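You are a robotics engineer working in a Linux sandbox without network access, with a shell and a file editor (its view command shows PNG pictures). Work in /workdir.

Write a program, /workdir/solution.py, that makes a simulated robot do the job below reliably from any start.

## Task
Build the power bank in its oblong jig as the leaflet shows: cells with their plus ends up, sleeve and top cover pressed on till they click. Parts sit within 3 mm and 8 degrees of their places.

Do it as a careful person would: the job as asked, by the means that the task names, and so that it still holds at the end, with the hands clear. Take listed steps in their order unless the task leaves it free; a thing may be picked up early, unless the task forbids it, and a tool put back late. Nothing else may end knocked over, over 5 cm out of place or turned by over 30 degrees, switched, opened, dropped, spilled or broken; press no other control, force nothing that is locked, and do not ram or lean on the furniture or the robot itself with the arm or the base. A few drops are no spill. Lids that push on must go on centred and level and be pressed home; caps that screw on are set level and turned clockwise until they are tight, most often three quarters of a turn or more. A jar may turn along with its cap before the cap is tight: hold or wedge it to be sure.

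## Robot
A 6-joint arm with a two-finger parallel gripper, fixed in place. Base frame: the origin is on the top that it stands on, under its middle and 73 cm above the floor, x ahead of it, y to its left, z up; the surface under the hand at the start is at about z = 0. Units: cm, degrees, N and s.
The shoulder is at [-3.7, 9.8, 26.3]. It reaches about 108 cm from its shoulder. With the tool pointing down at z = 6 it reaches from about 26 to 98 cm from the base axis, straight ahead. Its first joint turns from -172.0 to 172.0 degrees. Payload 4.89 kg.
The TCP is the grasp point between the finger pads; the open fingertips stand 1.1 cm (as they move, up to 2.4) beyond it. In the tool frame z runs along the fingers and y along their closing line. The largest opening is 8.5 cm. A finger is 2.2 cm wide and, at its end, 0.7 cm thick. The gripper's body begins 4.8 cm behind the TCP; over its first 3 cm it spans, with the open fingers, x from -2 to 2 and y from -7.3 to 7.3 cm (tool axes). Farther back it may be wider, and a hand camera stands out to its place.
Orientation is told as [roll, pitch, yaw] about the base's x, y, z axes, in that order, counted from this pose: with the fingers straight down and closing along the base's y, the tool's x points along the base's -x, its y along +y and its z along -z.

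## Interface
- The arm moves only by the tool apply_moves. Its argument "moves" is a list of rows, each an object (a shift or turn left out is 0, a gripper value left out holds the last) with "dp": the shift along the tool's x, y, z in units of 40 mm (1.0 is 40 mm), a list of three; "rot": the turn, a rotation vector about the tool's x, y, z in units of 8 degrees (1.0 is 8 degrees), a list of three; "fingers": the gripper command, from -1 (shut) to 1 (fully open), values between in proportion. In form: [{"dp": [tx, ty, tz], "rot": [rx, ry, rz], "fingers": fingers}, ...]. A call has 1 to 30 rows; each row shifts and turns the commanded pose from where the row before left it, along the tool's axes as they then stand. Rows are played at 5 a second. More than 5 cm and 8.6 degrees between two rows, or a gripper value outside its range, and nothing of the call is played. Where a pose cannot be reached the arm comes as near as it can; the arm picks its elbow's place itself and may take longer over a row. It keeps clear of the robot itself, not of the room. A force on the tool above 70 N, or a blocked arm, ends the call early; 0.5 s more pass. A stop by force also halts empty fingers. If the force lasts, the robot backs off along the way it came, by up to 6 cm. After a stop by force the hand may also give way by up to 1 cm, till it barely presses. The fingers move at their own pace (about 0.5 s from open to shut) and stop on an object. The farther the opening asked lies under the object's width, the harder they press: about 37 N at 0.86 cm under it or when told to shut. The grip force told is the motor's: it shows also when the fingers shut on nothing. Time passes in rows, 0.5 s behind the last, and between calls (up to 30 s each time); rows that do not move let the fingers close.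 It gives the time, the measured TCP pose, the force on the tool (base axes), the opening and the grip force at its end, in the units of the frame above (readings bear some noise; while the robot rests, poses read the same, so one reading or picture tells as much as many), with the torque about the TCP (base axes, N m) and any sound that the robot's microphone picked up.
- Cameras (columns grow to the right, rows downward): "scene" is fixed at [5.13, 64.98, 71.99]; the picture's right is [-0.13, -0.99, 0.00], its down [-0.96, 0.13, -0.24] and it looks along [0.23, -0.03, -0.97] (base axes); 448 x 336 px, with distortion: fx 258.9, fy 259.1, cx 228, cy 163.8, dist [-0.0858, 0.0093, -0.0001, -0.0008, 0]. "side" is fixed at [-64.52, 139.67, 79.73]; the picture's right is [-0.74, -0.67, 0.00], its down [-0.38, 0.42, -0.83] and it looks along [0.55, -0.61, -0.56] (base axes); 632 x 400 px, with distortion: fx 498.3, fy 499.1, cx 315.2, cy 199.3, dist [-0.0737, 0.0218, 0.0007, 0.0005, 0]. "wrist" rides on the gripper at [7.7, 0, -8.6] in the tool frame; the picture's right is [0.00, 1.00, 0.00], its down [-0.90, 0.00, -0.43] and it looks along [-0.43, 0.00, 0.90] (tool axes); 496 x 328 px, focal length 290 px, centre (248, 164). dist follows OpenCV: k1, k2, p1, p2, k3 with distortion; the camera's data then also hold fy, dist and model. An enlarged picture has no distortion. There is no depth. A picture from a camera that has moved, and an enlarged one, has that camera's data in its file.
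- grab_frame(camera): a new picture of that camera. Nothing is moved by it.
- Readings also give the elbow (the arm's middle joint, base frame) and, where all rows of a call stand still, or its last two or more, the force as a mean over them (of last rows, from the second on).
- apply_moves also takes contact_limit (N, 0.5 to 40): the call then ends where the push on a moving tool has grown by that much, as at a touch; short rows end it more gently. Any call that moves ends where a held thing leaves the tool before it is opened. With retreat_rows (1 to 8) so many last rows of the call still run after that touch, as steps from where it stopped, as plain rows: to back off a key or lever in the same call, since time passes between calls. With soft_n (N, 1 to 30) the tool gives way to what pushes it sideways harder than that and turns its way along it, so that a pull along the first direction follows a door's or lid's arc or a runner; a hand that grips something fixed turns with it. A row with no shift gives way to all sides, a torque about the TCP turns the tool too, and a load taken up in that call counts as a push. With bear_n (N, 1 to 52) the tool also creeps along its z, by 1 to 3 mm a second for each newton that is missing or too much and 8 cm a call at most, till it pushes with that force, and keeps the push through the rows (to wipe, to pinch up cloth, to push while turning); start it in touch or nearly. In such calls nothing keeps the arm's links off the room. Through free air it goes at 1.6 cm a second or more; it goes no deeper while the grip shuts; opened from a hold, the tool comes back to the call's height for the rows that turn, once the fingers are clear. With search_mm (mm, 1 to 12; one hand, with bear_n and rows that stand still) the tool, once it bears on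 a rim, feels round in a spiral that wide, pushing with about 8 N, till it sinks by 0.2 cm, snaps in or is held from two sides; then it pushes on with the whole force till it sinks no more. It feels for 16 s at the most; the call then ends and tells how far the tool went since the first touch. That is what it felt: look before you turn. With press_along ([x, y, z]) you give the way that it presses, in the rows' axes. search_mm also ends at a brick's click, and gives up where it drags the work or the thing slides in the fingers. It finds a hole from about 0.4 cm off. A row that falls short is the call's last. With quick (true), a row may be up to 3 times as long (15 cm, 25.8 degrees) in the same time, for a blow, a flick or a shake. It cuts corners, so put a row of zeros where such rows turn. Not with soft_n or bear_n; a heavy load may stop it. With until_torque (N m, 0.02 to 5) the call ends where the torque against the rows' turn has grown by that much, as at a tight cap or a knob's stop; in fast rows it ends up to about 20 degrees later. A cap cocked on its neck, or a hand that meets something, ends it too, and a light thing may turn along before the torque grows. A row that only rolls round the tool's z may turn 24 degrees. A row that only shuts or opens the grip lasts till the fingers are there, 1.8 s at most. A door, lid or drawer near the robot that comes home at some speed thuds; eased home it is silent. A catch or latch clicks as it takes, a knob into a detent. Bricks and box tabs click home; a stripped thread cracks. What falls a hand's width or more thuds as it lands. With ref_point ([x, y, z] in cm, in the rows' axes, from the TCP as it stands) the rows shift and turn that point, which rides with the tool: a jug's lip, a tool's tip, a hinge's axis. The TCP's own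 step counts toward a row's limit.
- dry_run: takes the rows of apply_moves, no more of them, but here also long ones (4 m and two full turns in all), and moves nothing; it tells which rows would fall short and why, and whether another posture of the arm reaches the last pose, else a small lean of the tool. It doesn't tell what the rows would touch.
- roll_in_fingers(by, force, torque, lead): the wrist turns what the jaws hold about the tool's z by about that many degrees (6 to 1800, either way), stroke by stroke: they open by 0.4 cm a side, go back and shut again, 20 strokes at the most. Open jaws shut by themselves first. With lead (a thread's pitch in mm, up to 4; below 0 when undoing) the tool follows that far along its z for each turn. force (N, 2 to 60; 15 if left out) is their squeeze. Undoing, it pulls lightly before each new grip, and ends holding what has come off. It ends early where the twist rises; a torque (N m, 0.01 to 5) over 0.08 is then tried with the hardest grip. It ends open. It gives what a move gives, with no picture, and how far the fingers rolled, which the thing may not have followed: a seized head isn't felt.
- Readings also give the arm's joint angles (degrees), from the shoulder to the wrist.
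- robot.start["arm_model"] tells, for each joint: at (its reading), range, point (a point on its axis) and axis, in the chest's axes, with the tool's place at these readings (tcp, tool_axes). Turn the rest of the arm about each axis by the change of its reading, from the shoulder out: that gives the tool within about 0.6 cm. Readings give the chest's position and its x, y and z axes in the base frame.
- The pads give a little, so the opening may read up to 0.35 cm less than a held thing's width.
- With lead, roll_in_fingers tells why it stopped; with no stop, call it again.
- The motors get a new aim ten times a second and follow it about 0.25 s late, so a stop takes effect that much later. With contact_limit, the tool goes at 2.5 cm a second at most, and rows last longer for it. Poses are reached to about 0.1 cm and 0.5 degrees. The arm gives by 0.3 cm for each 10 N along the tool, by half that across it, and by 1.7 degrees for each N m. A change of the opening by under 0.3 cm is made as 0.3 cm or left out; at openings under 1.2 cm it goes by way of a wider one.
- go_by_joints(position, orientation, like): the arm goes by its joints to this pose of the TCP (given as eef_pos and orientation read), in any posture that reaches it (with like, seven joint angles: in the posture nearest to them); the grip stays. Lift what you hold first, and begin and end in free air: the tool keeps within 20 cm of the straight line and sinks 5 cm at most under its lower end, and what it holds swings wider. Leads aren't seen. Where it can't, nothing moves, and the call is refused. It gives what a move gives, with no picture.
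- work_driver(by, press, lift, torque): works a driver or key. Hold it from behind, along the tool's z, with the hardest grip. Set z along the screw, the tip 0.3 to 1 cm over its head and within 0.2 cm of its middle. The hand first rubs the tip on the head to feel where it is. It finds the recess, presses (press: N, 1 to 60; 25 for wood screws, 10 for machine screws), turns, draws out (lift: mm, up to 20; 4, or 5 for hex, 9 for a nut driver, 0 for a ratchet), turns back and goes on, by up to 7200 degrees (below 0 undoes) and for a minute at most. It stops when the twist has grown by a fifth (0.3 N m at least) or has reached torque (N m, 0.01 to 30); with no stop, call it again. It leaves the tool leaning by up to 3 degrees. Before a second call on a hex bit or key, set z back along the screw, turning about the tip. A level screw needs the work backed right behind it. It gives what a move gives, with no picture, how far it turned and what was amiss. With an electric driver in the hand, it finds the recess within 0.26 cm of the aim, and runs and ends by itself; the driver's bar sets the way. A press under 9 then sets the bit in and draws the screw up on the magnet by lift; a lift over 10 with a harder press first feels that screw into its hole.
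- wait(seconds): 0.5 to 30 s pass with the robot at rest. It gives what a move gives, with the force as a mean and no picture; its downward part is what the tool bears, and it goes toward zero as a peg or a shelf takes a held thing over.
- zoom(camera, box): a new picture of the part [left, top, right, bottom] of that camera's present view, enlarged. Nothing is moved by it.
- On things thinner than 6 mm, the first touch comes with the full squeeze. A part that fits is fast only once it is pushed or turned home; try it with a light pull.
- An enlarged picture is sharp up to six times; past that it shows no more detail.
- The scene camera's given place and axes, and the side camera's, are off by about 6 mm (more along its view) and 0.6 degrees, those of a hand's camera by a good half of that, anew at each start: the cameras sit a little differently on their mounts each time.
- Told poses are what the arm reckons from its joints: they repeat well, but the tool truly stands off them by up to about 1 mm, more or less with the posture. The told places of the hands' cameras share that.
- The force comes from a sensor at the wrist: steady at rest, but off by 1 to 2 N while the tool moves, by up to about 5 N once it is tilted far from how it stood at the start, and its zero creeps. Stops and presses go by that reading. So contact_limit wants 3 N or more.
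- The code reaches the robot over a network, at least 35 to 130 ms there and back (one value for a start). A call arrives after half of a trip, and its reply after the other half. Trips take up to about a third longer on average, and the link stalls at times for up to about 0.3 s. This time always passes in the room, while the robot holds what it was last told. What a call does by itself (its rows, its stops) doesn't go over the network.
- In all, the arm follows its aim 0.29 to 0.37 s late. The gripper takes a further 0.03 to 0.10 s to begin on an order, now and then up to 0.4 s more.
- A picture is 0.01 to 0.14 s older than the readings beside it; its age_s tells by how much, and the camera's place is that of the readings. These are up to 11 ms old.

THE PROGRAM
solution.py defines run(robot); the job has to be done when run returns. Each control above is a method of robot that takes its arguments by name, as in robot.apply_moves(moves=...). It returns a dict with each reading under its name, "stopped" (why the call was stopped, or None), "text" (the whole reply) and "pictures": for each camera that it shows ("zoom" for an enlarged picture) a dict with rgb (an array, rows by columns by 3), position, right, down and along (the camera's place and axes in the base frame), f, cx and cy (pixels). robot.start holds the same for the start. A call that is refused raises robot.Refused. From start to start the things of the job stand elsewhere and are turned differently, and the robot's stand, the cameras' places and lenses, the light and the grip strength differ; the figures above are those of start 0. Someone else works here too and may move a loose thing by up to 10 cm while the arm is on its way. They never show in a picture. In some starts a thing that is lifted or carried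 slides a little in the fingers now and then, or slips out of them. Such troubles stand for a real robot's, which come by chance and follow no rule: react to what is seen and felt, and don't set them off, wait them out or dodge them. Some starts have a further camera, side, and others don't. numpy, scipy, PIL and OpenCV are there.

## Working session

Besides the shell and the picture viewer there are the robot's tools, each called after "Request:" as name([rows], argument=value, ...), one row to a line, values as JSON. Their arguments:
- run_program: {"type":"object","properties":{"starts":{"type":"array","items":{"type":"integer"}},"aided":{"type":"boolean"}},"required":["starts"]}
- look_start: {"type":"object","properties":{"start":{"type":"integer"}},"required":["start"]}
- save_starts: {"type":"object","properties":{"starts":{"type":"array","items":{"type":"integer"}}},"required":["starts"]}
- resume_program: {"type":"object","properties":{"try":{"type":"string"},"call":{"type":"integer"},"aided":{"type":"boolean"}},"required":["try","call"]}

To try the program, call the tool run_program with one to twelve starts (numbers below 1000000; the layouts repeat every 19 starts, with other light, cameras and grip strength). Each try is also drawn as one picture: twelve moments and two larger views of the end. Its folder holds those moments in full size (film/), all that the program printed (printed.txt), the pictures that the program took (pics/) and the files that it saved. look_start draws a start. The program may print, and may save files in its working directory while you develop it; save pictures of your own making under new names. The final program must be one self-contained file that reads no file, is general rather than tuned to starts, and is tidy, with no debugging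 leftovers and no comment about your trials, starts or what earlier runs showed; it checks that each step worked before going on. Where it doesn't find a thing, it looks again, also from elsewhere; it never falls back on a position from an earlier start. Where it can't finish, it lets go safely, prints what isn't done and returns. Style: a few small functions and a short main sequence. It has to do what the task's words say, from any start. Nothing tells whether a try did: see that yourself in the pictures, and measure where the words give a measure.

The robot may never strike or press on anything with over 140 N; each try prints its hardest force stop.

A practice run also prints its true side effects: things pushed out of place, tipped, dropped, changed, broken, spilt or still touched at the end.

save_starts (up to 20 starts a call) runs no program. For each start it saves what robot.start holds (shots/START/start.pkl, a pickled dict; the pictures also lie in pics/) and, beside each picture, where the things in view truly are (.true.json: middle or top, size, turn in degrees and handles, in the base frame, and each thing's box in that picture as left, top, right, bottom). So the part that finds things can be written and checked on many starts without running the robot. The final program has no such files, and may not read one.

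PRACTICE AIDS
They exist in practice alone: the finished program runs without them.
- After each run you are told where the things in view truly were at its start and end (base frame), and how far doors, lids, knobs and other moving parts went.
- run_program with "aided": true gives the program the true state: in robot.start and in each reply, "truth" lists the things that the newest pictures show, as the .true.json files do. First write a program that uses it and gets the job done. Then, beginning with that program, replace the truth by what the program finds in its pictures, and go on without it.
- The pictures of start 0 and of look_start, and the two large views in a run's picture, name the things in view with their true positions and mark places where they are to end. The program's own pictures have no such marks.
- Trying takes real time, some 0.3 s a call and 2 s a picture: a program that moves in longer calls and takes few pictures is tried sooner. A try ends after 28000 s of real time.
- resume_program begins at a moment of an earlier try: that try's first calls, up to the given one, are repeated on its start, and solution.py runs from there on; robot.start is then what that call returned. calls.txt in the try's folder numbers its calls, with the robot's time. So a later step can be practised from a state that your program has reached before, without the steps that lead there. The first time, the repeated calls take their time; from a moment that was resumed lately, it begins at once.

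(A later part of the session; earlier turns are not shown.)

Request:
run_program(starts=[305,306,311,312,316,322])

```text
start 305: the program ran to its end; ended at 1519 s after 1110 calls; force stops 0; side effects: none; picture: runs/038_start305/film.png
truly, at the start (base frame, cm): black bottom cap middle [4.8, 79.0, 0.9], turned -96.0 degrees; yellow cell spacer middle [28.3, 95.5, 1.1], turned -71.0 degrees; green round cell middle [-4.6, 73.3, 3.3], turned 161.0 degrees; green round cell middle [7.4, 64.9, 3.3], turned -2.0 degrees; green round cell middle [-2.2, 55.7, 3.3], turned -142.0 degrees; green round cell middle [25.4, 88.6, 3.3], turned 52.0 degrees; green round cell middle [21.6, 84.8, 3.3], turned -101.0 degrees; green round cell middle [-2.9, 88.4, 3.3], turned 14.0 degrees; orange cell spacer middle [25.1, 74.7, 1.4], turned -32.0 degrees; blue contact plate middle [4.3, 48.0, 1.2], turned -79.0 degrees; green converter board middle [16.1, 59.2, 1.1], turned 135.0 degrees; red push cap middle [3.0, 86.0, 1.0], turned -9.0 degrees; white torch lens middle [17.3, 52.0, 0.9], turned -153.0 degrees; teal case sleeve middle [22.7, 39.9, 2.7], turned -108.0 degrees; black top cover middle [11.1, 36.9, 0.6], turned 166.0 degrees; yellow current meter middle [28.0, 24.7, 5.6], turned -90.0 degrees
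truly, at the end (base frame, cm): black bottom cap middle [14.5, 72.0, 1.9], turned -90.0 degrees; yellow cell spacer middle [14.5, 72.0, 2.5], turned -90.0 degrees; green round cell middle [15.6, 74.1, 4.8], turned 148.0 degrees; green round cell middle [13.4, 71.9, 4.8], turned 27.0 degrees; green round cell middle [13.4, 69.8, 4.8], turned -149.0 degrees; green round cell middle [15.5, 71.9, 4.8], turned -67.0 degrees; green round cell middle [13.4, 74.1, 4.8], turned -71.0 degrees; green round cell middle [15.5, 69.8, 4.8], turned 1.0 degrees; orange cell spacer middle [14.4, 71.9, 8.3], turned -90.0 degrees; blue contact plate middle [14.4, 72.0, 8.5], turned -90.0 degrees; green converter board middle [14.4, 72.0, 9.8], turned -90.0 degrees; red push cap middle [14.4, 69.9, 10.2], turned 5.0 degrees; white torch lens middle [14.4, 74.1, 10.1], turned -126.0 degrees; teal case sleeve middle [14.5, 72.0, 6.3], turned -90.0 degrees; black top cover middle [14.5, 72.0, 10.5], turned -90.0 degrees; leaflet middle [41.7, 67.3, 13.3], turned -89.0 degrees
The power bank is built.

start 306: the program ran to its end; ended at 2678 s after 2128 calls; force stops 0; side effects: none; picture: runs/038_start306/film.png
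truly, at the start (base frame, cm): black bottom cap middle [62.4, -5.4, 0.9], turned -161.0 degrees; yellow cell spacer middle [49.5, 3.5, 1.1], turned 17.0 degrees; green round cell middle [67.2, 27.3, 3.3], turned 69.0 degrees; green round cell middle [72.0, 6.5, 3.3], turned -71.0 degrees; green round cell middle [61.8, 1.4, 3.3], turned -86.0 degrees; green round cell middle [69.4, -0.7, 3.3], turned 102.0 degrees; green round cell middle [90.5, 15.3, 3.3], turned 63.0 degrees; green round cell middle [47.2, 20.6, 3.3], turned -63.0 degrees; orange cell spacer middle [83.9, -2.5, 1.4], turned -140.0 degrees; blue contact plate middle [93.3, 4.9, 1.2], turned 18.0 degrees; green converter board middle [84.4, 6.8, 1.1], turned 51.0 degrees; red push cap middle [94.0, 17.5, 1.0], turned 170.0 degrees; white torch lens middle [101.0, 2.0, 0.9], turned 31.0 degrees; teal case sleeve middle [107.4, 18.2, 2.7], turned 68.0 degrees; black top cover middle [94.5, 25.3, 0.6], turned 7.0 degrees; wooden cell block middle [59.0, 17.0, 0.8], turned 0.0 degrees
truly, at the end (base frame, cm): black bottom cap middle [78.0, 14.5, 1.9], turned 0.0 degrees; yellow cell spacer middle [78.0, 14.5, 2.5], turned 0.0 degrees; green round cell middle [75.9, 13.4, 4.8], turned 50.0 degrees; green round cell middle [78.0, 13.4, 4.8], turned -134.0 degrees; green round cell middle [80.1, 13.4, 4.8], turned -95.0 degrees; green round cell middle [75.9, 15.5, 4.8], turned 115.0 degrees; green round cell middle [78.0, 15.5, 4.8], turned 147.0 degrees; green round cell middle [80.1, 15.5, 4.8], turned -67.0 degrees; orange cell spacer middle [78.0, 14.5, 8.3], turned 180.0 degrees; blue contact plate middle [78.0, 14.5, 8.5], turned 0.0 degrees; green converter board middle [78.1, 14.5, 9.8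], turned 0.0 degrees; red push cap middle [80.2, 14.5, 10.2], turned 166.0 degrees; white torch lens middle [76.0, 14.5, 10.1], turned 44.0 degrees; teal case sleeve middle [78.0, 14.5, 6.3], turned 180.0 degrees; black top cover middle [78.0, 14.5, 10.5], turned 0.0 degrees; wooden cell block middle [59.1, 17.0, 0.8], turned 0.0 degrees
The power bank is built.

start 311: the program ran to its end; ended at 1090 s after 711 calls; force stops 0; side effects: none; picture: runs/038_start311/film.png
truly, at the start (base frame, cm): black bottom cap middle [5.5, 86.2, 0.9], turned 167.0 degrees; yellow cell spacer middle [-5.3, 92.6, 1.1], turned 4.0 degrees; green round cell middle [25.2, 76.3, 3.3], turned 67.0 degrees; green round cell middle [28.3, 95.1, 3.3], turned 42.0 degrees; green round cell middle [21.5, 61.7, 3.3], turned -33.0 degrees; green round cell middle [9.4, 92.8, 3.3], turned -64.0 degrees; green round cell middle [28.6, 80.7, 3.3], turned -108.0 degrees; green round cell middle [4.7, 78.4, 3.3], turned 24.0 degrees; orange cell spacer middle [-3.6, 63.8, 1.4], turned 12.0 degrees; blue contact plate middle [2.5, 41.3, 1.2], turned -105.0 degrees; green converter board middle [-0.9, 50.6, 1.1], turned -95.0 degrees; red push cap middle [-4.4, 71.1, 1.0], turned 46.0 degrees; white torch lens middle [26.0, 53.2, 0.9], turned 81.0 degrees; teal case sleeve middle [25.2, 38.6, 2.7], turned 86.0 degrees; black top cover middle [18.3, 53.4, 0.6], turned 6.0 degrees; white spacer block middle [10.0, 47.0, 0.5], turned -90.0 degrees
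truly, at the end (base frame, cm): black bottom cap middle [14.5, 72.0, 1.9], turned 90.0 degrees; yellow cell spacer middle [14.5, 72.0, 2.5], turned -90.0 degrees; green round cell middle [13.4, 72.0, 4.8], turned 3.0 degrees; green round cell middle [15.6, 69.9, 4.8], turned 113.0 degrees; green round cell middle [13.5, 74.1, 4.8], turned -12.0 degrees; green round cell middle [13.4, 69.9, 4.8], turned -75.0 degrees; green round cell middle [15.6, 74.1, 4.8], turned -98.0 degrees; green round cell middle [15.6, 72.0, 4.8], turned -59.0 degrees; orange cell spacer middle [14.5, 72.0, 8.3], turned 90.0 degrees; blue contact plate middle [14.5, 72.0, 8.5], turned -90.0 degrees; green converter board middle [14.5, 72.0, 9.8], turned -90.0 degrees; red push cap middle [14.5, 70.0, 10.2], turned 48.0 degrees; white torch lens middle [14.6, 74.2, 10.1], turned 115.0 degrees; teal case sleeve middle [14.5, 72.0, 6.3], turned -90.0 degrees; black top cover middle [14.5, 72.0, 10.5], turned 90.0 degrees; leaflet middle [42.6, 80.9, 13.3], turned -92.0 degrees
The power bank is built.

start 312: the program ran to its end; ended at 1197 s after 732 calls; force stops 0; side effects: none; picture: runs/038_start312/film.png
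truly, at the start (base frame, cm): black bottom cap middle [81.4, 7.2, 0.9], turned 159.0 degrees; yellow cell spacer middle [47.4, 31.6, 1.1], turned 170.0 degrees; green round cell middle [47.7, 2.9, 3.3], turned 167.0 degrees; green round cell middle [46.8, -5.6, 3.3], turned 29.0 degrees; green round cell middle [39.7, 9.2, 3.3], turned 108.0 degrees; green round cell middle [60.6, 21.0, 3.3], turned -71.0 degrees; green round cell middle [40.4, -6.7, 3.3], turned -1.0 degrees; green round cell middle [65.9, 26.3, 3.3], turned 160.0 degrees; orange cell spacer middle [61.4, 0.4, 1.4], turned -80.0 degrees; blue contact plate middle [95.1, 0.5, 1.2], turned 5.0 degrees; green converter board middle [84.0, 22.5, 1.9], turned 49.0 degrees; red push cap middle [71.1, 0.4, 1.0], turned 59.0 degrees; white torch lens middle [106.3, 7.8, 0.9], turned 85.0 degrees; teal case sleeve middle [102.1, 19.6, 2.7], turned 52.0 degrees; black top cover middle [87.6, 19.4, 0.6], turned 18.0 degrees; wooden cell block middle [49.0, 17.0, 0.8], turned 0.0 degrees
truly, at the end (base frame, cm): black bottom cap middle [68.0, 14.5, 1.9], turned 180.0 degrees; yellow cell spacer middle [68.0, 14.5, 2.5], turned -180.0 degrees; green round cell middle [65.9, 13.4, 4.8], turned 175.0 degrees; green round cell middle [70.1, 13.4, 4.8], turned 49.0 degrees; green round cell middle [65.9, 15.5, 4.8], turned 116.0 degrees; green round cell middle [68.0, 13.4, 4.8], turned -141.0 degrees; green round cell middle [70.1, 15.6, 4.8], turned 27.0 degrees; green round cell middle [68.0, 15.5, 4.8], turned -120.0 degrees; orange cell spacer middle [68.0, 14.5, 8.3], turned 1.0 degrees; blue contact plate middle [68.0, 14.5, 8.5], turned 1.0 degrees; green converter board middle [68.0, 14.4, 9.8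], turned 1.0 degrees; red push cap middle [70.1, 14.5, 10.2], turned 67.0 degrees; white torch lens middle [65.9, 14.4, 10.1], turned 41.0 degrees; teal case sleeve middle [68.0, 14.5, 6.3], turned 180.0 degrees; black top cover middle [68.0, 14.5, 10.5], turned 0.0 degrees; leaflet middle [74.9, 41.2, 13.3], turned -2.0 degrees
The power bank is built.

start 316: the program ran to its end; ended at 2076 s after 1555 calls; force stops 0; side effects: none; picture: runs/038_start316/film.png
truly, at the start (base frame, cm): black bottom cap middle [62.4, -0.7, 0.9], turned 11.0 degrees; yellow cell spacer middle [46.2, 38.8, 1.1], turned -26.0 degrees; green round cell middle [52.9, -7.4, 3.3], turned 155.0 degrees; green round cell middle [43.3, 4.5, 3.3], turned -26.0 degrees; green round cell middle [52.9, 7.4, 3.3], turned 103.0 degrees; green round cell middle [50.5, 26.5, 3.3], turned -58.0 degrees; green round cell middle [75.0, 9.7, 3.3], turned -175.0 degrees; green round cell middle [38.2, 16.0, 3.3], turned -129.0 degrees; orange cell spacer middle [74.4, 0.5, 1.4], turned 108.0 degrees; blue contact plate middle [84.5, 4.3, 1.2], turned 18.0 degrees; green converter board middle [58.3, 5.3, 1.1], turned 164.0 degrees; red push cap middle [50.6, 1.7, 1.0], turned -85.0 degrees; white torch lens middle [105.4, 8.7, 0.9], turned -36.0 degrees; teal case sleeve middle [90.3, 20.6, 2.7], turned -93.0 degrees; black top cover middle [75.8, 25.4, 0.6], turned 25.0 degrees
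truly, at the end (base frame, cm): black bottom cap middle [68.0, 14.5, 1.9], turned -180.0 degrees; yellow cell spacer middle [68.0, 14.5, 2.5], turned 0.0 degrees; green round cell middle [68.0, 15.5, 4.8], turned -89.0 degrees; green round cell middle [65.9, 13.4, 4.8], turned -17.0 degrees; green round cell middle [70.2, 13.5, 4.8], turned -67.0 degrees; green round cell middle [70.1, 15.6, 4.8], turned -22.0 degrees; green round cell middle [68.0, 13.5, 4.8], turned 116.0 degrees; green round cell middle [65.9, 15.5, 4.8], turned -131.0 degrees; orange cell spacer middle [68.0, 14.5, 8.3], turned -179.0 degrees; blue contact plate middle [68.1, 14.5, 8.5], turned 1.0 degrees; green converter board middle [68.0, 14.5, 9.8], turned 1.0 degrees; red push cap middle [70.1, 14.5, 10.2], turned -64.0 degrees; white torch lens middle [65.9, 14.5, 10.1], turned -90.0 degrees; teal case sleeve middle [68.0, 14.5, 6.3], turned -180.0 degrees; black top cover middle [68.0, 14.5, 10.5], turned 0.0 degrees; white spacer block middle [84.5, 4.3, 0.5], turned 18.0 degrees
The power bank is built.

start 322: the program ran to its end; ended at 1216 s after 765 calls; force stops 0; side effects: none; picture: runs/038_start322/film.png
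truly, at the start (base frame, cm): black bottom cap middle [63.8, -3.0, 0.9], turned -40.0 degrees; yellow cell spacer middle [44.6, 7.1, 1.1], turned 95.0 degrees; green round cell middle [68.5, 25.0, 3.3], turned 109.0 degrees; green round cell middle [83.9, 16.1, 3.3], turned 154.0 degrees; green round cell middle [55.9, 8.5, 3.3], turned -98.0 degrees; green round cell middle [50.4, -0.6, 3.3], turned 75.0 degrees; green round cell middle [67.0, 4.7, 3.3], turned -131.0 degrees; green round cell middle [55.1, -5.7, 3.3], turned -46.0 degrees; orange cell spacer middle [75.9, 0.3, 1.4], turned -84.0 degrees; blue contact plate middle [82.9, 9.2, 1.2], turned -31.0 degrees; green converter board middle [87.8, -0.1, 1.1], turned -151.0 degrees; red push cap middle [78.5, 20.0, 1.0], turned -23.0 degrees; white torch lens middle [105.5, 10.3, 0.9], turned -29.0 degrees; teal case sleeve middle [99.9, 18.8, 2.7], turned 36.0 degrees; black top cover middle [100.0, 31.1, 0.6], turned 52.0 degrees; orange back cover middle [22.5, 14.5, 3.4], turned 0.0 degrees
truly, at the end (base frame, cm): black bottom cap middle [68.0, 14.5, 1.9], turned 0.0 degrees; yellow cell spacer middle [67.9, 14.5, 2.5], turned -180.0 degrees; green round cell middle [68.0, 15.5, 4.8], turned -169.0 degrees; green round cell middle [65.8, 15.5, 4.8], turned 158.0 degrees; green round cell middle [65.8, 13.4, 4.8], turned -90.0 degrees; green round cell middle [70.1, 13.4, 4.8], turned 74.0 degrees; green round cell middle [67.9, 13.4, 4.8], turned 168.0 degrees; green round cell middle [70.1, 15.5, 4.8], turned -24.0 degrees; orange cell spacer middle [67.9, 14.5, 8.3], turned 0.0 degrees; blue contact plate middle [67.9, 14.4, 8.5], turned 0.0 degrees; green converter board middle [68.0, 14.4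, 9.8], turned 0.0 degrees; red push cap middle [70.0, 14.4, 10.2], turned -20.0 degrees; white torch lens middle [65.9, 14.4, 10.1], turned -128.0 degrees; teal case sleeve middle [68.0, 14.5, 6.3], turned -180.0 degrees; black top cover middle [68.0, 14.5, 10.5], turned 0.0 degrees; white spacer block middle [82.9, 9.2, 0.5], turned -31.0 degrees
The power bank is built.
```

```bash
cd /workdir; cmp solution.py tmp/solution_v9_final.py && echo same; python3 tools/celleach.py 037 038 | tr '\n' ';'; cp tmp/a.png tmp/b.png; echo; python3 tools/before.py 037 038; for r in runs/037_* runs/038_*; do echo -n "${r#*start}:$(( $(grep -c grab_frame $r/calls.txt) / 24 )) "; done
```

```text
same
037_start302 6;037_start304 8;037_start307 6;037_start309 7;037_start314 1;037_start318 6;038_start305 6;038_start306 6;038_start311 6;038_start312 6;038_start316 9;038_start322 6;
304 301 353.0 w z a w z a w z a a a a z a a a a w a a a a w g
304 528 579.2 w z a w z a w z a a a a z a a a a w a a a a w g
309 339 427.6 w z a w z a w z a a a a z a a a a w a a a a w g
314 222 218.7 a w z a w z a w z a w z a a a a z w a a a a w g
314 878 1188.8 w z a w z a w z a a a a z a a a a w a a a a w g
314 1079 1411.6 a w z a w z a w z a w z a a a a z w a a a a w g
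314 1268 1566.5 a w z a w z a w z a w z a a a a z w a a a a w g
305 639 1007.3 a w z a w z a w z a w z a a a a z w a a a a w g
305 826 1193.4 z z a w z a w z a w z a w z w a a a w a a a w g
306 227 251.1 z a w z a w z a a a a z a a a a w a a a a a w g
306 426 444.2 w z a w z a w z a a a a z a a a a w a a a a w g
306 625 653.1 w z a w z a w z a a a a z a a a a w a a a a w g
306 850 924.0 a a a w z a w z a a a a z a a a a w a a a a w g
306 1062 1164.4 a a a w z a a a a a a w z a w z w a a a a a w g
306 1658 2164.1 z a w z a w z a w z a a a a z a a a a w a a w g
306 1906 2446.7 w z a w z a w z a a a a z a a a a w a a a a w g
316 241 274.0 a w z a w z a a a a a z a a a a w a a a a a w g
316 525 623.9 z a w z a w z a a a a z a a a a w a a a a a w g
316 735 897.6 a w z a w z a w z a a a a z a a a w a a a a w g
316 935 1089.4 z a w z a w z a a a a z a a a a w a a a a a w g
302:1 304:3 307:1 309:2 314:5 318:1 305:3 306:8 311:1 312:1 316:5 322:1 
```

View /workdir/tmp/b.png

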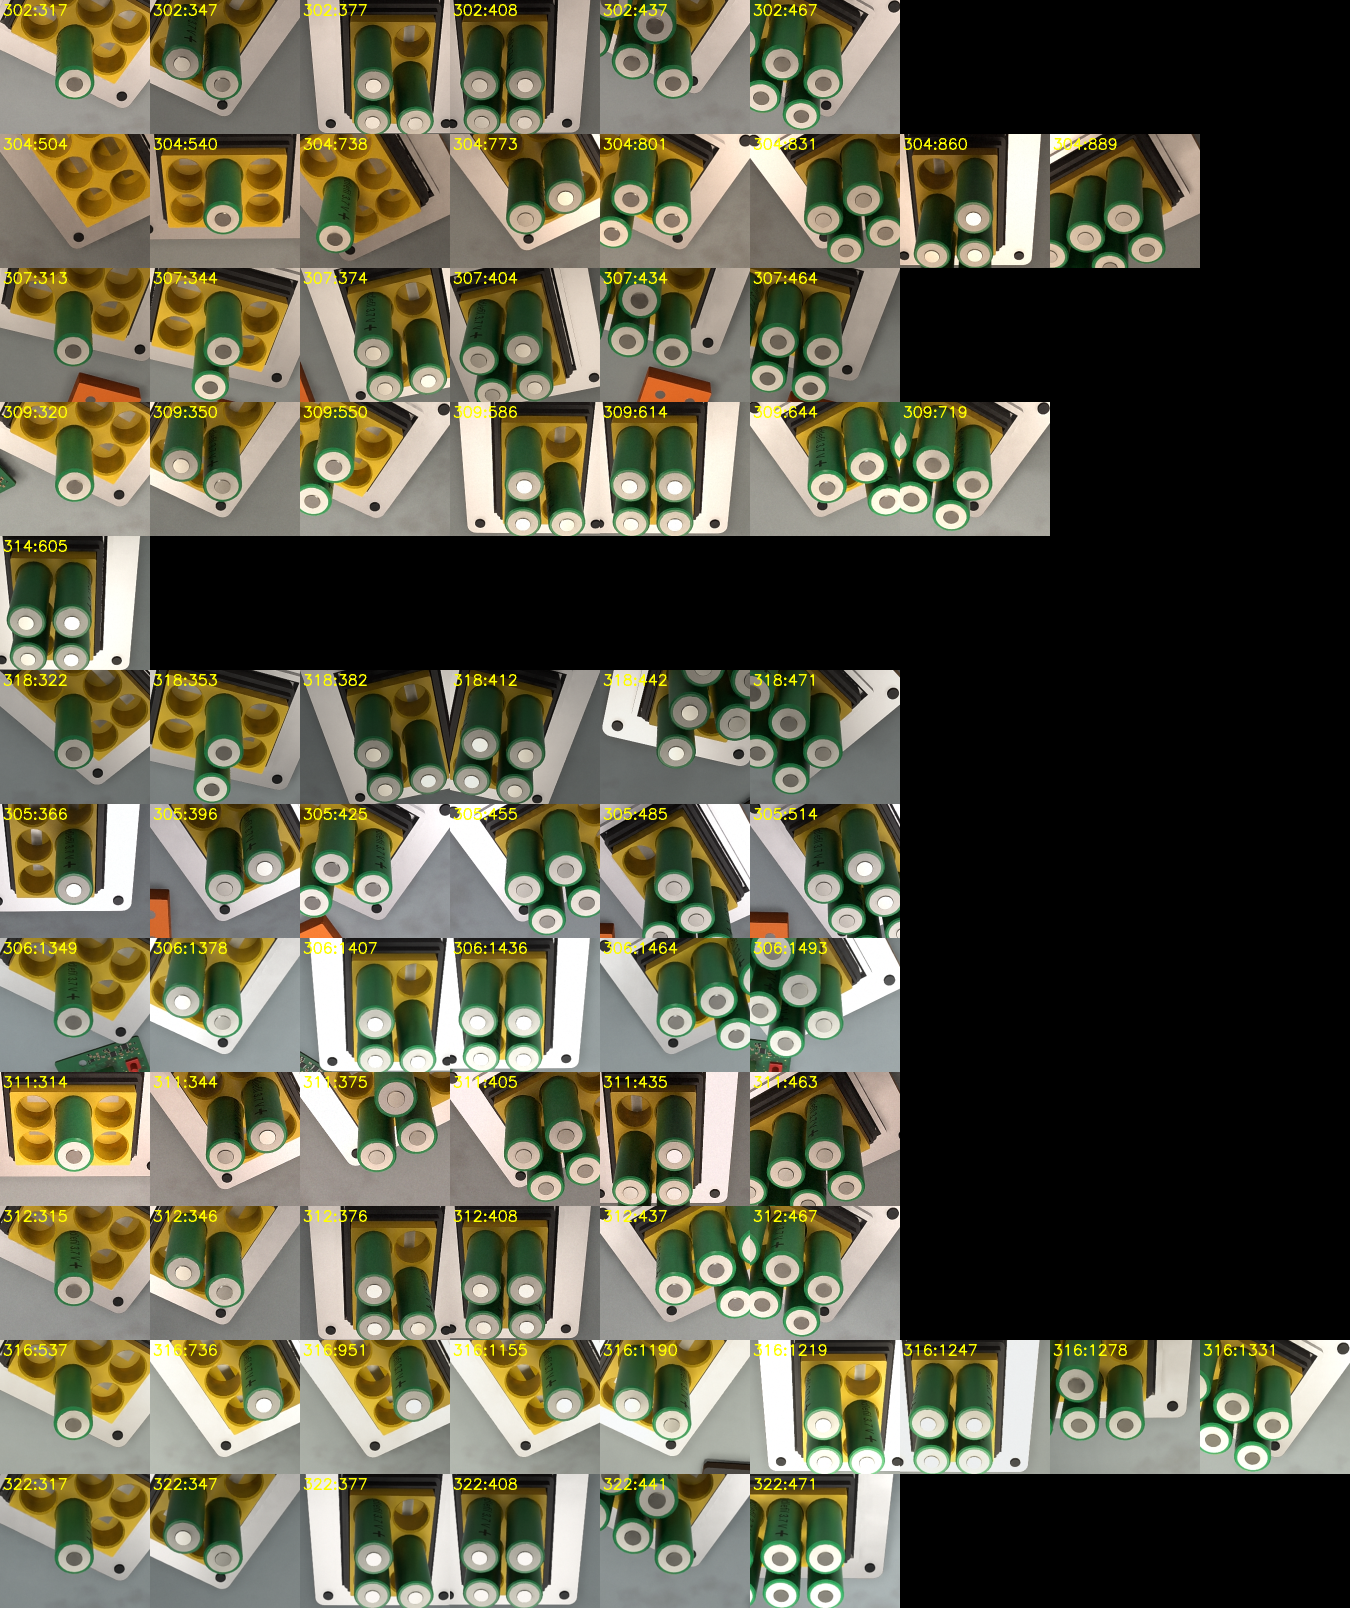

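View /workdir/tmp/a.png

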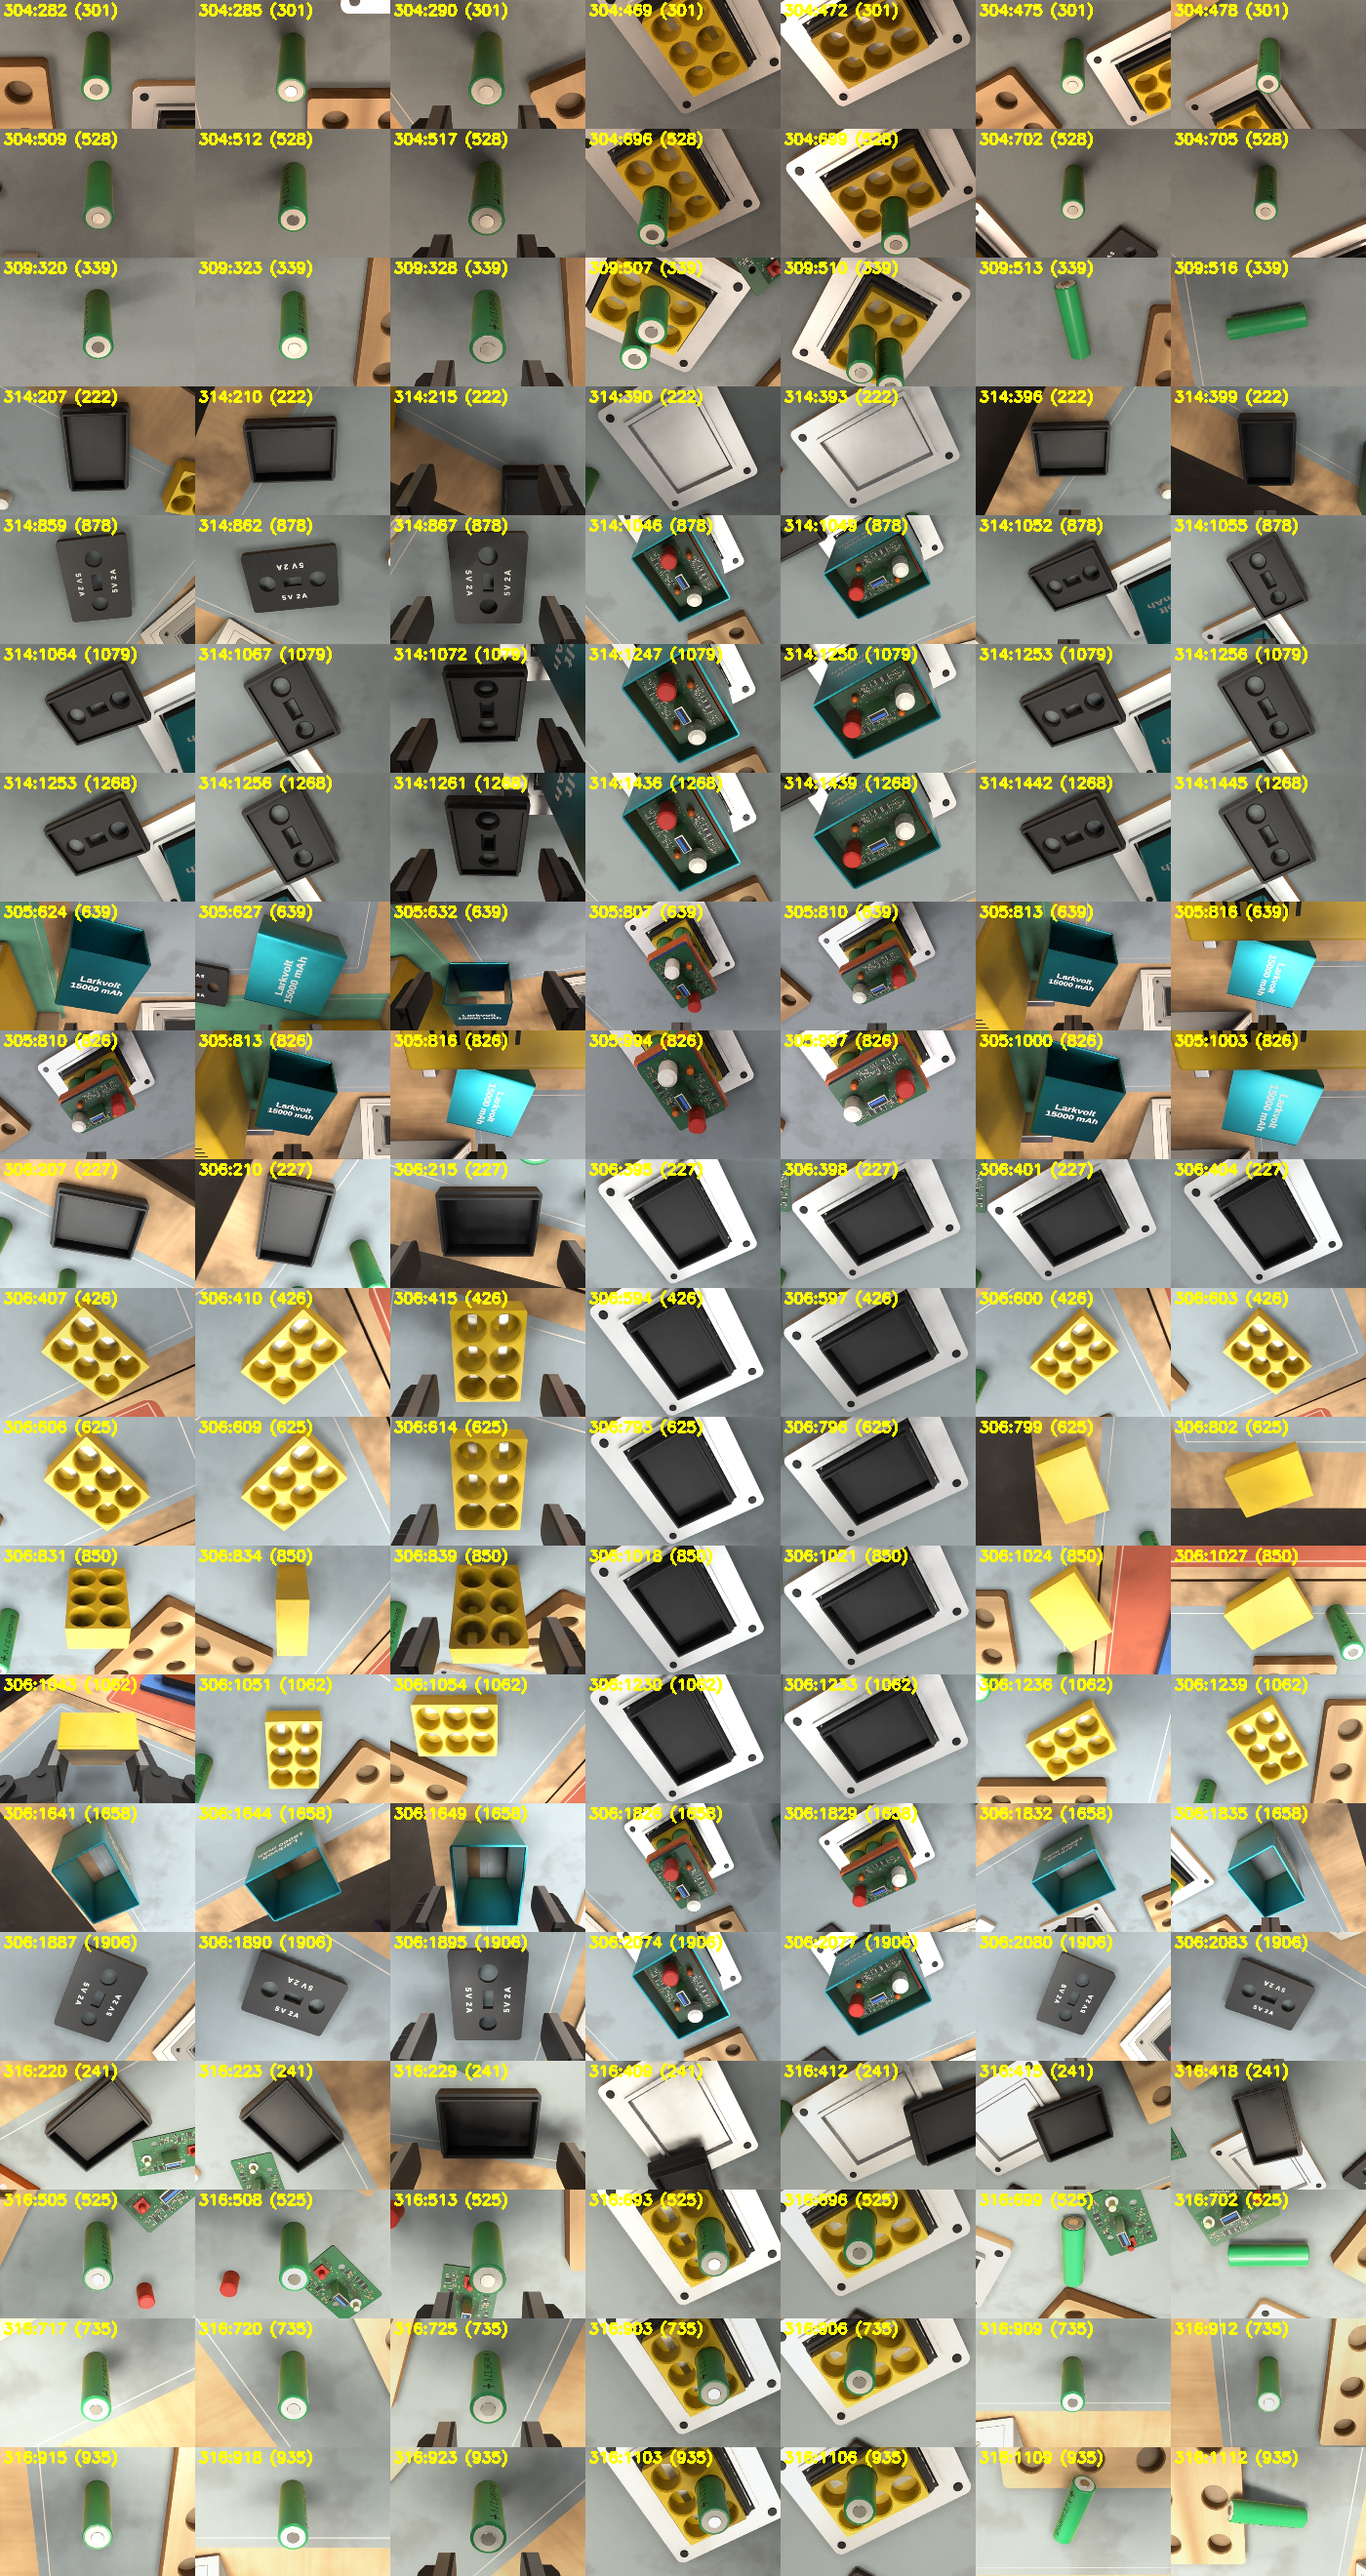

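```bash
cd /workdir && cmp solution.py tmp/solution_v9_final.py && echo same && cat tools/celleach.py && ls runs | tail -15 && cat runs/037_start314/printed.txt | head -80
```

```text
same
"""For each run folder: the last close-up of the jig that is aimed at a seated cell, and the last of the finished stack."""
import sys, glob, json, numpy as np, cv2
JIGS = np.array([(68,14.5),(78,14.5),(14.5,67),(14.5,72),(65.5,-44.8),(58.3,-37.8)])
tiles = []
for run in sorted(sum((glob.glob(f'/workdir/runs/{a}*') for a in sys.argv[1:]), [])):
    rows = []
    for f in sorted(glob.glob(run + '/pics/*_zoom.json'), key=lambda f: int(f.split('/')[-1].split('_')[0])):
        c = json.load(open(f))
        if c['f'] < 700: continue
        p = np.array(c['position']); R = np.array([c['right'], c['down'], c['along']])
        ray = np.array([(248 - c['cx']) / c['f'], (164 - c['cy']) / c['f'], 1]) @ R
        rows.append((f, p, ray / np.linalg.norm(ray)))
    hits = []
    for (f, p, r), (g, q, s) in zip(rows, rows[1:]):
        if abs(r @ s) > 0.97: continue
        A = sum(np.eye(3) - np.outer(u, u) for u in (r, s)); b = sum((np.eye(3) - np.outer(u, u)) @ o for u, o in ((r, p), (s, q)))
        X = np.linalg.solve(A, b)
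        miss = np.linalg.norm(np.cross(X - p, r))
        if miss < 0.4 and np.linalg.norm(JIGS - X[:2], axis=1).min() < 3.3: hits.append((X, f, g))
    cells = [h for h in hits if 3.2 < h[0][2] < 6.3]
    print(run.split('/')[-1], len(cells))
    row = []
    for X, f, g in cells[-9:]:
        im = cv2.imread(f.replace('.json', '.png'))[60:, 100:400]
        cv2.putText(im, run.split('start')[-1] + ':' + f.split('/')[-1].split('_')[0], (5, 30), 0, 1.0, (0, 255, 255), 2)
        row.append(cv2.resize(im, (150, 134)))
    tiles.append(np.hstack(row + [np.zeros_like(row[0])] * (9 - len(row))))
cv2.imwrite('/workdir/tmp/a.png', np.vstack(tiles))
036_start220
036_start230
036_start93
037_start302
037_start304
037_start307
037_start309
037_start314
037_start318
038_start305
038_start306
038_start311
038_start312
038_start316
038_start322
The power bank is built.
```

```bash
cd /workdir && sed 's/miss < 0.4/miss < 1.2/; s/3.2 < h\[0\]\[2\] < 6.3/2.5 < h[0][2] < 7.5/; s/cells\[-9:\]/cells[-9:]/; s/(150, 134)/(200, 179)/' tools/celleach.py > tools/celleach2.py && python3 tools/celleach2.py 037_start314 && ls runs/037_start314/pics | grep png | wc -l && ls runs/037_start314/pics | grep png | tr '\n' ' ' | head -c 6000
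```

```text
037_start314 6
757
000_scene.png 000_side.png 000_wrist.png 006_wrist.png 007_zoom.png 008_zoom.png 009_zoom.png 010_zoom.png 011_zoom.png 017_wrist.png 018_zoom.png 019_zoom.png 020_zoom.png 021_zoom.png 024_wrist.png 025_zoom.png 026_zoom.png 027_zoom.png 028_zoom.png 032_wrist.png 033_zoom.png 034_zoom.png 035_zoom.png 036_zoom.png 039_wrist.png 040_zoom.png 041_zoom.png 042_zoom.png 043_zoom.png 047_wrist.png 048_zoom.png 049_zoom.png 050_zoom.png 051_zoom.png 054_wrist.png 055_zoom.png 056_zoom.png 057_zoom.png 058_zoom.png 062_wrist.png 063_zoom.png 064_zoom.png 065_zoom.png 066_zoom.png 069_wrist.png 070_zoom.png 071_zoom.png 072_zoom.png 073_zoom.png 077_wrist.png 078_zoom.png 079_zoom.png 080_zoom.png 081_zoom.png 084_wrist.png 085_zoom.png 086_zoom.png 087_zoom.png 088_zoom.png 092_wrist.png 093_zoom.png 094_zoom.png 095_zoom.png 096_zoom.png 099_wrist.png 1001_wrist.png 1002_zoom.png 1003_zoom.png 1004_zoom.png 1005_zoom.png 1008_wrist.png 1009_zoom.png 100_zoom.png 1010_zoom.png 1011_zoom.png 1012_zoom.png 1015_wrist.png 1016_zoom.png 1017_zoom.png 1018_zoom.png 1019_zoom.png 101_zoom.png 1022_wrist.png 1023_zoom.png 1024_zoom.png 1025_zoom.png 1026_zoom.png 1029_wrist.png 102_zoom.png 1030_zoom.png 1031_zoom.png 1032_zoom.png 1033_zoom.png 1036_wrist.png 1037_zoom.png 1038_zoom.png 1039_zoom.png 103_zoom.png 1040_zoom.png 1043_wrist.png 1044_zoom.png 1045_zoom.png 1046_zoom.png 1047_zoom.png 1051_wrist.png 1052_zoom.png 1053_zoom.png 1054_zoom.png 1055_zoom.png 1058_wrist.png 1059_zoom.png 1060_zoom.png 1061_zoom.png 1062_zoom.png 1065_wrist.png 1066_zoom.png 1067_zoom.png 1068_zoom.png 1069_zoom.png 1072_wrist.png 1073_zoom.png 1074_zoom.png 1075_zoom.png 1076_zoom.png 1079_wrist.png 107_wrist.png 1080_zoom.png 1081_zoom.png 1082_zoom.png 1083_zoom.png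 1086_wrist.png 1087_zoom.png 1088_zoom.png 1089_zoom.png 108_zoom.png 1090_zoom.png 1093_wrist.png 1094_zoom.png 1095_zoom.png 1096_zoom.png 1097_zoom.png 109_zoom.png 1100_zoom.png 1103_zoom.png 1107_zoom.png 110_zoom.png 1110_zoom.png 1113_zoom.png 1116_zoom.png 1119_zoom.png 111_zoom.png 1122_zoom.png 1127_zoom.png 1135_wrist.png 1136_zoom.png 1137_zoom.png 1138_zoom.png 1139_zoom.png 1142_wrist.png 1143_zoom.png 1144_zoom.png 1145_zoom.png 1146_zoom.png 1149_wrist.png 114_wrist.png 1150_zoom.png 1151_zoom.png 1152_zoom.png 1153_zoom.png 1156_wrist.png 1157_zoom.png 1158_zoom.png 1159_zoom.png 115_zoom.png 1160_zoom.png 1163_wrist.png 1164_zoom.png 1165_zoom.png 1166_zoom.png 1167_zoom.png 116_zoom.png 1170_wrist.png 1171_zoom.png 1172_zoom.png 1173_zoom.png 1174_zoom.png 1177_wrist.png 1178_zoom.png 1179_zoom.png 117_zoom.png 1180_zoom.png 1181_zoom.png 1184_wrist.png 1185_zoom.png 1186_zoom.png 1187_zoom.png 1188_zoom.png 118_zoom.png 1191_wrist.png 1192_zoom.png 1193_zoom.png 1194_zoom.png 1195_zoom.png 1198_wrist.png 1199_zoom.png 1200_zoom.png 1201_zoom.png 1202_zoom.png 1205_wrist.png 1206_zoom.png 1207_zoom.png 1208_zoom.png 1209_zoom.png 1212_wrist.png 1213_zoom.png 1214_zoom.png 1215_zoom.png 1216_zoom.png 1219_wrist.png 1220_zoom.png 1221_zoom.png 1222_zoom.png 1223_zoom.png 1226_wrist.png 1227_zoom.png 1228_zoom.png 1229_zoom.png 122_wrist.png 1230_zoom.png 1233_wrist.png 1234_zoom.png 1235_zoom.png 1236_zoom.png 1237_zoom.png 123_zoom.png 1240_wrist.png 1241_zoom.png 1242_zoom.png 1243_zoom.png 1244_zoom.png 1248_wrist.png 1249_zoom.png 124_zoom.png 1250_zoom.png 1251_zoom.png 1252_zoom.png 1255_wrist.png 1256_zoom.png 1257_zoom.png 1258_zoom.png 1259_zoom.png 125_zoom.png 1262_wrist.png 1263_zoom.png 1264_zoom.png 1265_zoom.png 1266_zoom.png 1269_wrist.png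 126_zoom.png 1270_zoom.png 1271_zoom.png 1272_zoom.png 1273_zoom.png 1276_wrist.png 1277_zoom.png 1278_zoom.png 1279_zoom.png 1280_zoom.png 1283_wrist.png 1284_zoom.png 1285_zoom.png 1286_zoom.png 1287_zoom.png 1290_wrist.png 1291_zoom.png 1292_zoom.png 1293_zoom.png 1294_zoom.png 1297_wrist.png 1298_zoom.png 1299_zoom.png 129_wrist.png 1300_zoom.png 1301_zoom.png 1304_zoom.png 1307_zoom.png 130_zoom.png 1310_zoom.png 1313_zoom.png 1319_zoom.png 131_zoom.png 1326_wrist.png 1327_zoom.png 1328_zoom.png 1329_zoom.png 132_zoom.png 1330_zoom.png 1333_wrist.png 1334_zoom.png 1335_zoom.png 1336_zoom.png 1337_zoom.png 133_zoom.png 1340_wrist.png 1341_zoom.png 1342_zoom.png 1343_zoom.png 1344_zoom.png 1347_wrist.png 1348_zoom.png 1349_zoom.png 1350_zoom.png 1351_zoom.png 1354_wrist.png 1355_zoom.png 1356_zoom.png 1357_zoom.png 1358_zoom.png 1361_wrist.png 1362_zoom.png 1363_zoom.png 1364_zoom.png 1365_zoom.png 1368_wrist.png 1369_zoom.png 1370_zoom.png 1371_zoom.png 1372_zoom.png 1375_wrist.png 1376_zoom.png 1377_zoom.png 1378_zoom.png 1379_zoom.png 137_wrist.png 1382_wrist.png 1383_zoom.png 1384_zoom.png 1385_zoom.png 1386_zoom.png 1389_wrist.png 138_zoom.png 1390_zoom.png 1391_zoom.png 1392_zoom.png 1393_zoom.png 1396_wrist.png 1397_zoom.png 1398_zoom.png 1399_zoom.png 139_zoom.png 1400_zoom.png 1403_wrist.png 1404_zoom.png 1405_zoom.png 1406_zoom.png 1407_zoom.png 140_zoom.png 1410_wrist.png 1411_zoom.png 1412_zoom.png 1413_zoom.png 1414_zoom.png 1417_wrist.png 1418_zoom.png 1419_zoom.png 141_zoom.png 1420_zoom.png 1421_zoom.png 1424_wrist.png 1425_zoom.png 1426_zoom.png 1427_zoom.png 1428_zoom.png 1431_wrist.png 1432_zoom.png 1433_zoom.png 1434_zoom.png 1435_zoom.png 1438_wrist.png 1439_zoom.png 1440_zoom.png 1441_zoom.png 1442_zoom.png 1445_wrist.png 1446_zoom.png 1447_zoom.png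 1448_zoom.png 1449_zoom.png 144_wrist.png 1453_wrist.png 1454_zoom.png 1455_zoom.png 1456_zoom.png 1457_zoom.png 145_zoom.png 1460_wrist.png 1461_zoom.png 1462_zoom.png 1463_zoom.png 1464_zoom.png 1467_wrist.png 1468_zoom.png 1469_zoom.png 146_zoom.png 1470_zoom.png 1471_zoom.png 1474_wrist.png 1475_zoom.png 1476_zoom.png 1477_zoom.png 1478_zoom.png 147_zoom.png 1481_wrist.png 1482_zoom.png 1483_zoom.png 1484_zoom.png 1485_zoom.png 1488_wrist.png 1489_zoom.png 148_zoom.png 1490_zoom.png 1491_zoom.png 1492_zoom.png 1495_zoom.png 1498_zoom.png 1501_zoom.png 1504_zoom.png 1509_zoom.png 1515_zoom.png 1524_zoom.
```

View /workdir/tmp/a.png

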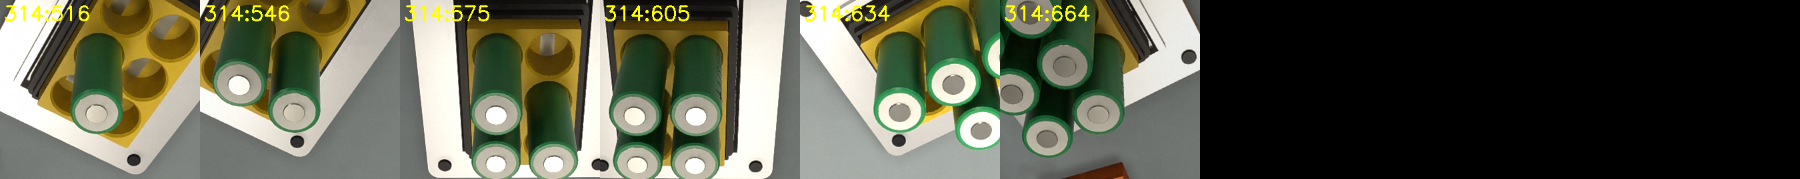

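```bash
cd /workdir && python3 -m py_compile solution.py && wc -l solution.py && echo "--- imports" && grep -nE '^(import|from) ' solution.py && echo "--- file access / aids / trial notes" && (grep -nEi 'open\(|imread|imwrite|np\.load|np\.save|pickle|truth|aided|trial|debug|start [0-9]' solution.py || echo none) && echo "--- prints" && grep -n 'print(' solution.py && echo "--- main" && sed -n '/^def run/,$p' solution.py && for d in runs/037_* runs/038_*; do echo "$d: $(cat $d/printed.txt | tr '\n' ' ')"; done
```

```text
1350 solution.py
--- imports
2:import itertools
3:from collections import Counter, namedtuple
4:from contextlib import suppress
6:import cv2
7:import numpy as np
8:from numpy.linalg import inv, norm
9:from scipy.cluster.hierarchy import fclusterdata
10:from scipy.optimize import least_squares
11:from scipy.spatial import ConvexHull, cKDTree
12:from scipy.spatial.transform import Rotation
--- file access / aids / trial notes
none
--- prints
1347:        print('The power bank is built.')
1350:        print(f'Stopped because {trouble}. Still to be built in: {left}.')
--- main
def run(robot):
    bench = Bench(robot)
    try:
        get_to_know(bench)
        build(bench)
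        bench.travel(links(above(bench.arm.T, 35))[0])
        print('The power bank is built.')
    except (Trouble, robot.Refused) as trouble:
        left = ', '.join(step.part.name for step in bench.todo()) or 'nothing'
        print(f'Stopped because {trouble}. Still to be built in: {left}.')
runs/037_start302: The power bank is built. 
runs/037_start304: The power bank is built. 
runs/037_start307: The power bank is built. 
runs/037_start309: The power bank is built. 
runs/037_start314: The power bank is built. 
runs/037_start318: The power bank is built. 
runs/038_start305: The power bank is built. 
runs/038_start306: The power bank is built. 
runs/038_start311: The power bank is built. 
runs/038_start312: The power bank is built. 
runs/038_start316: The power bank is built. 
runs/038_start322: The power bank is built. 
```

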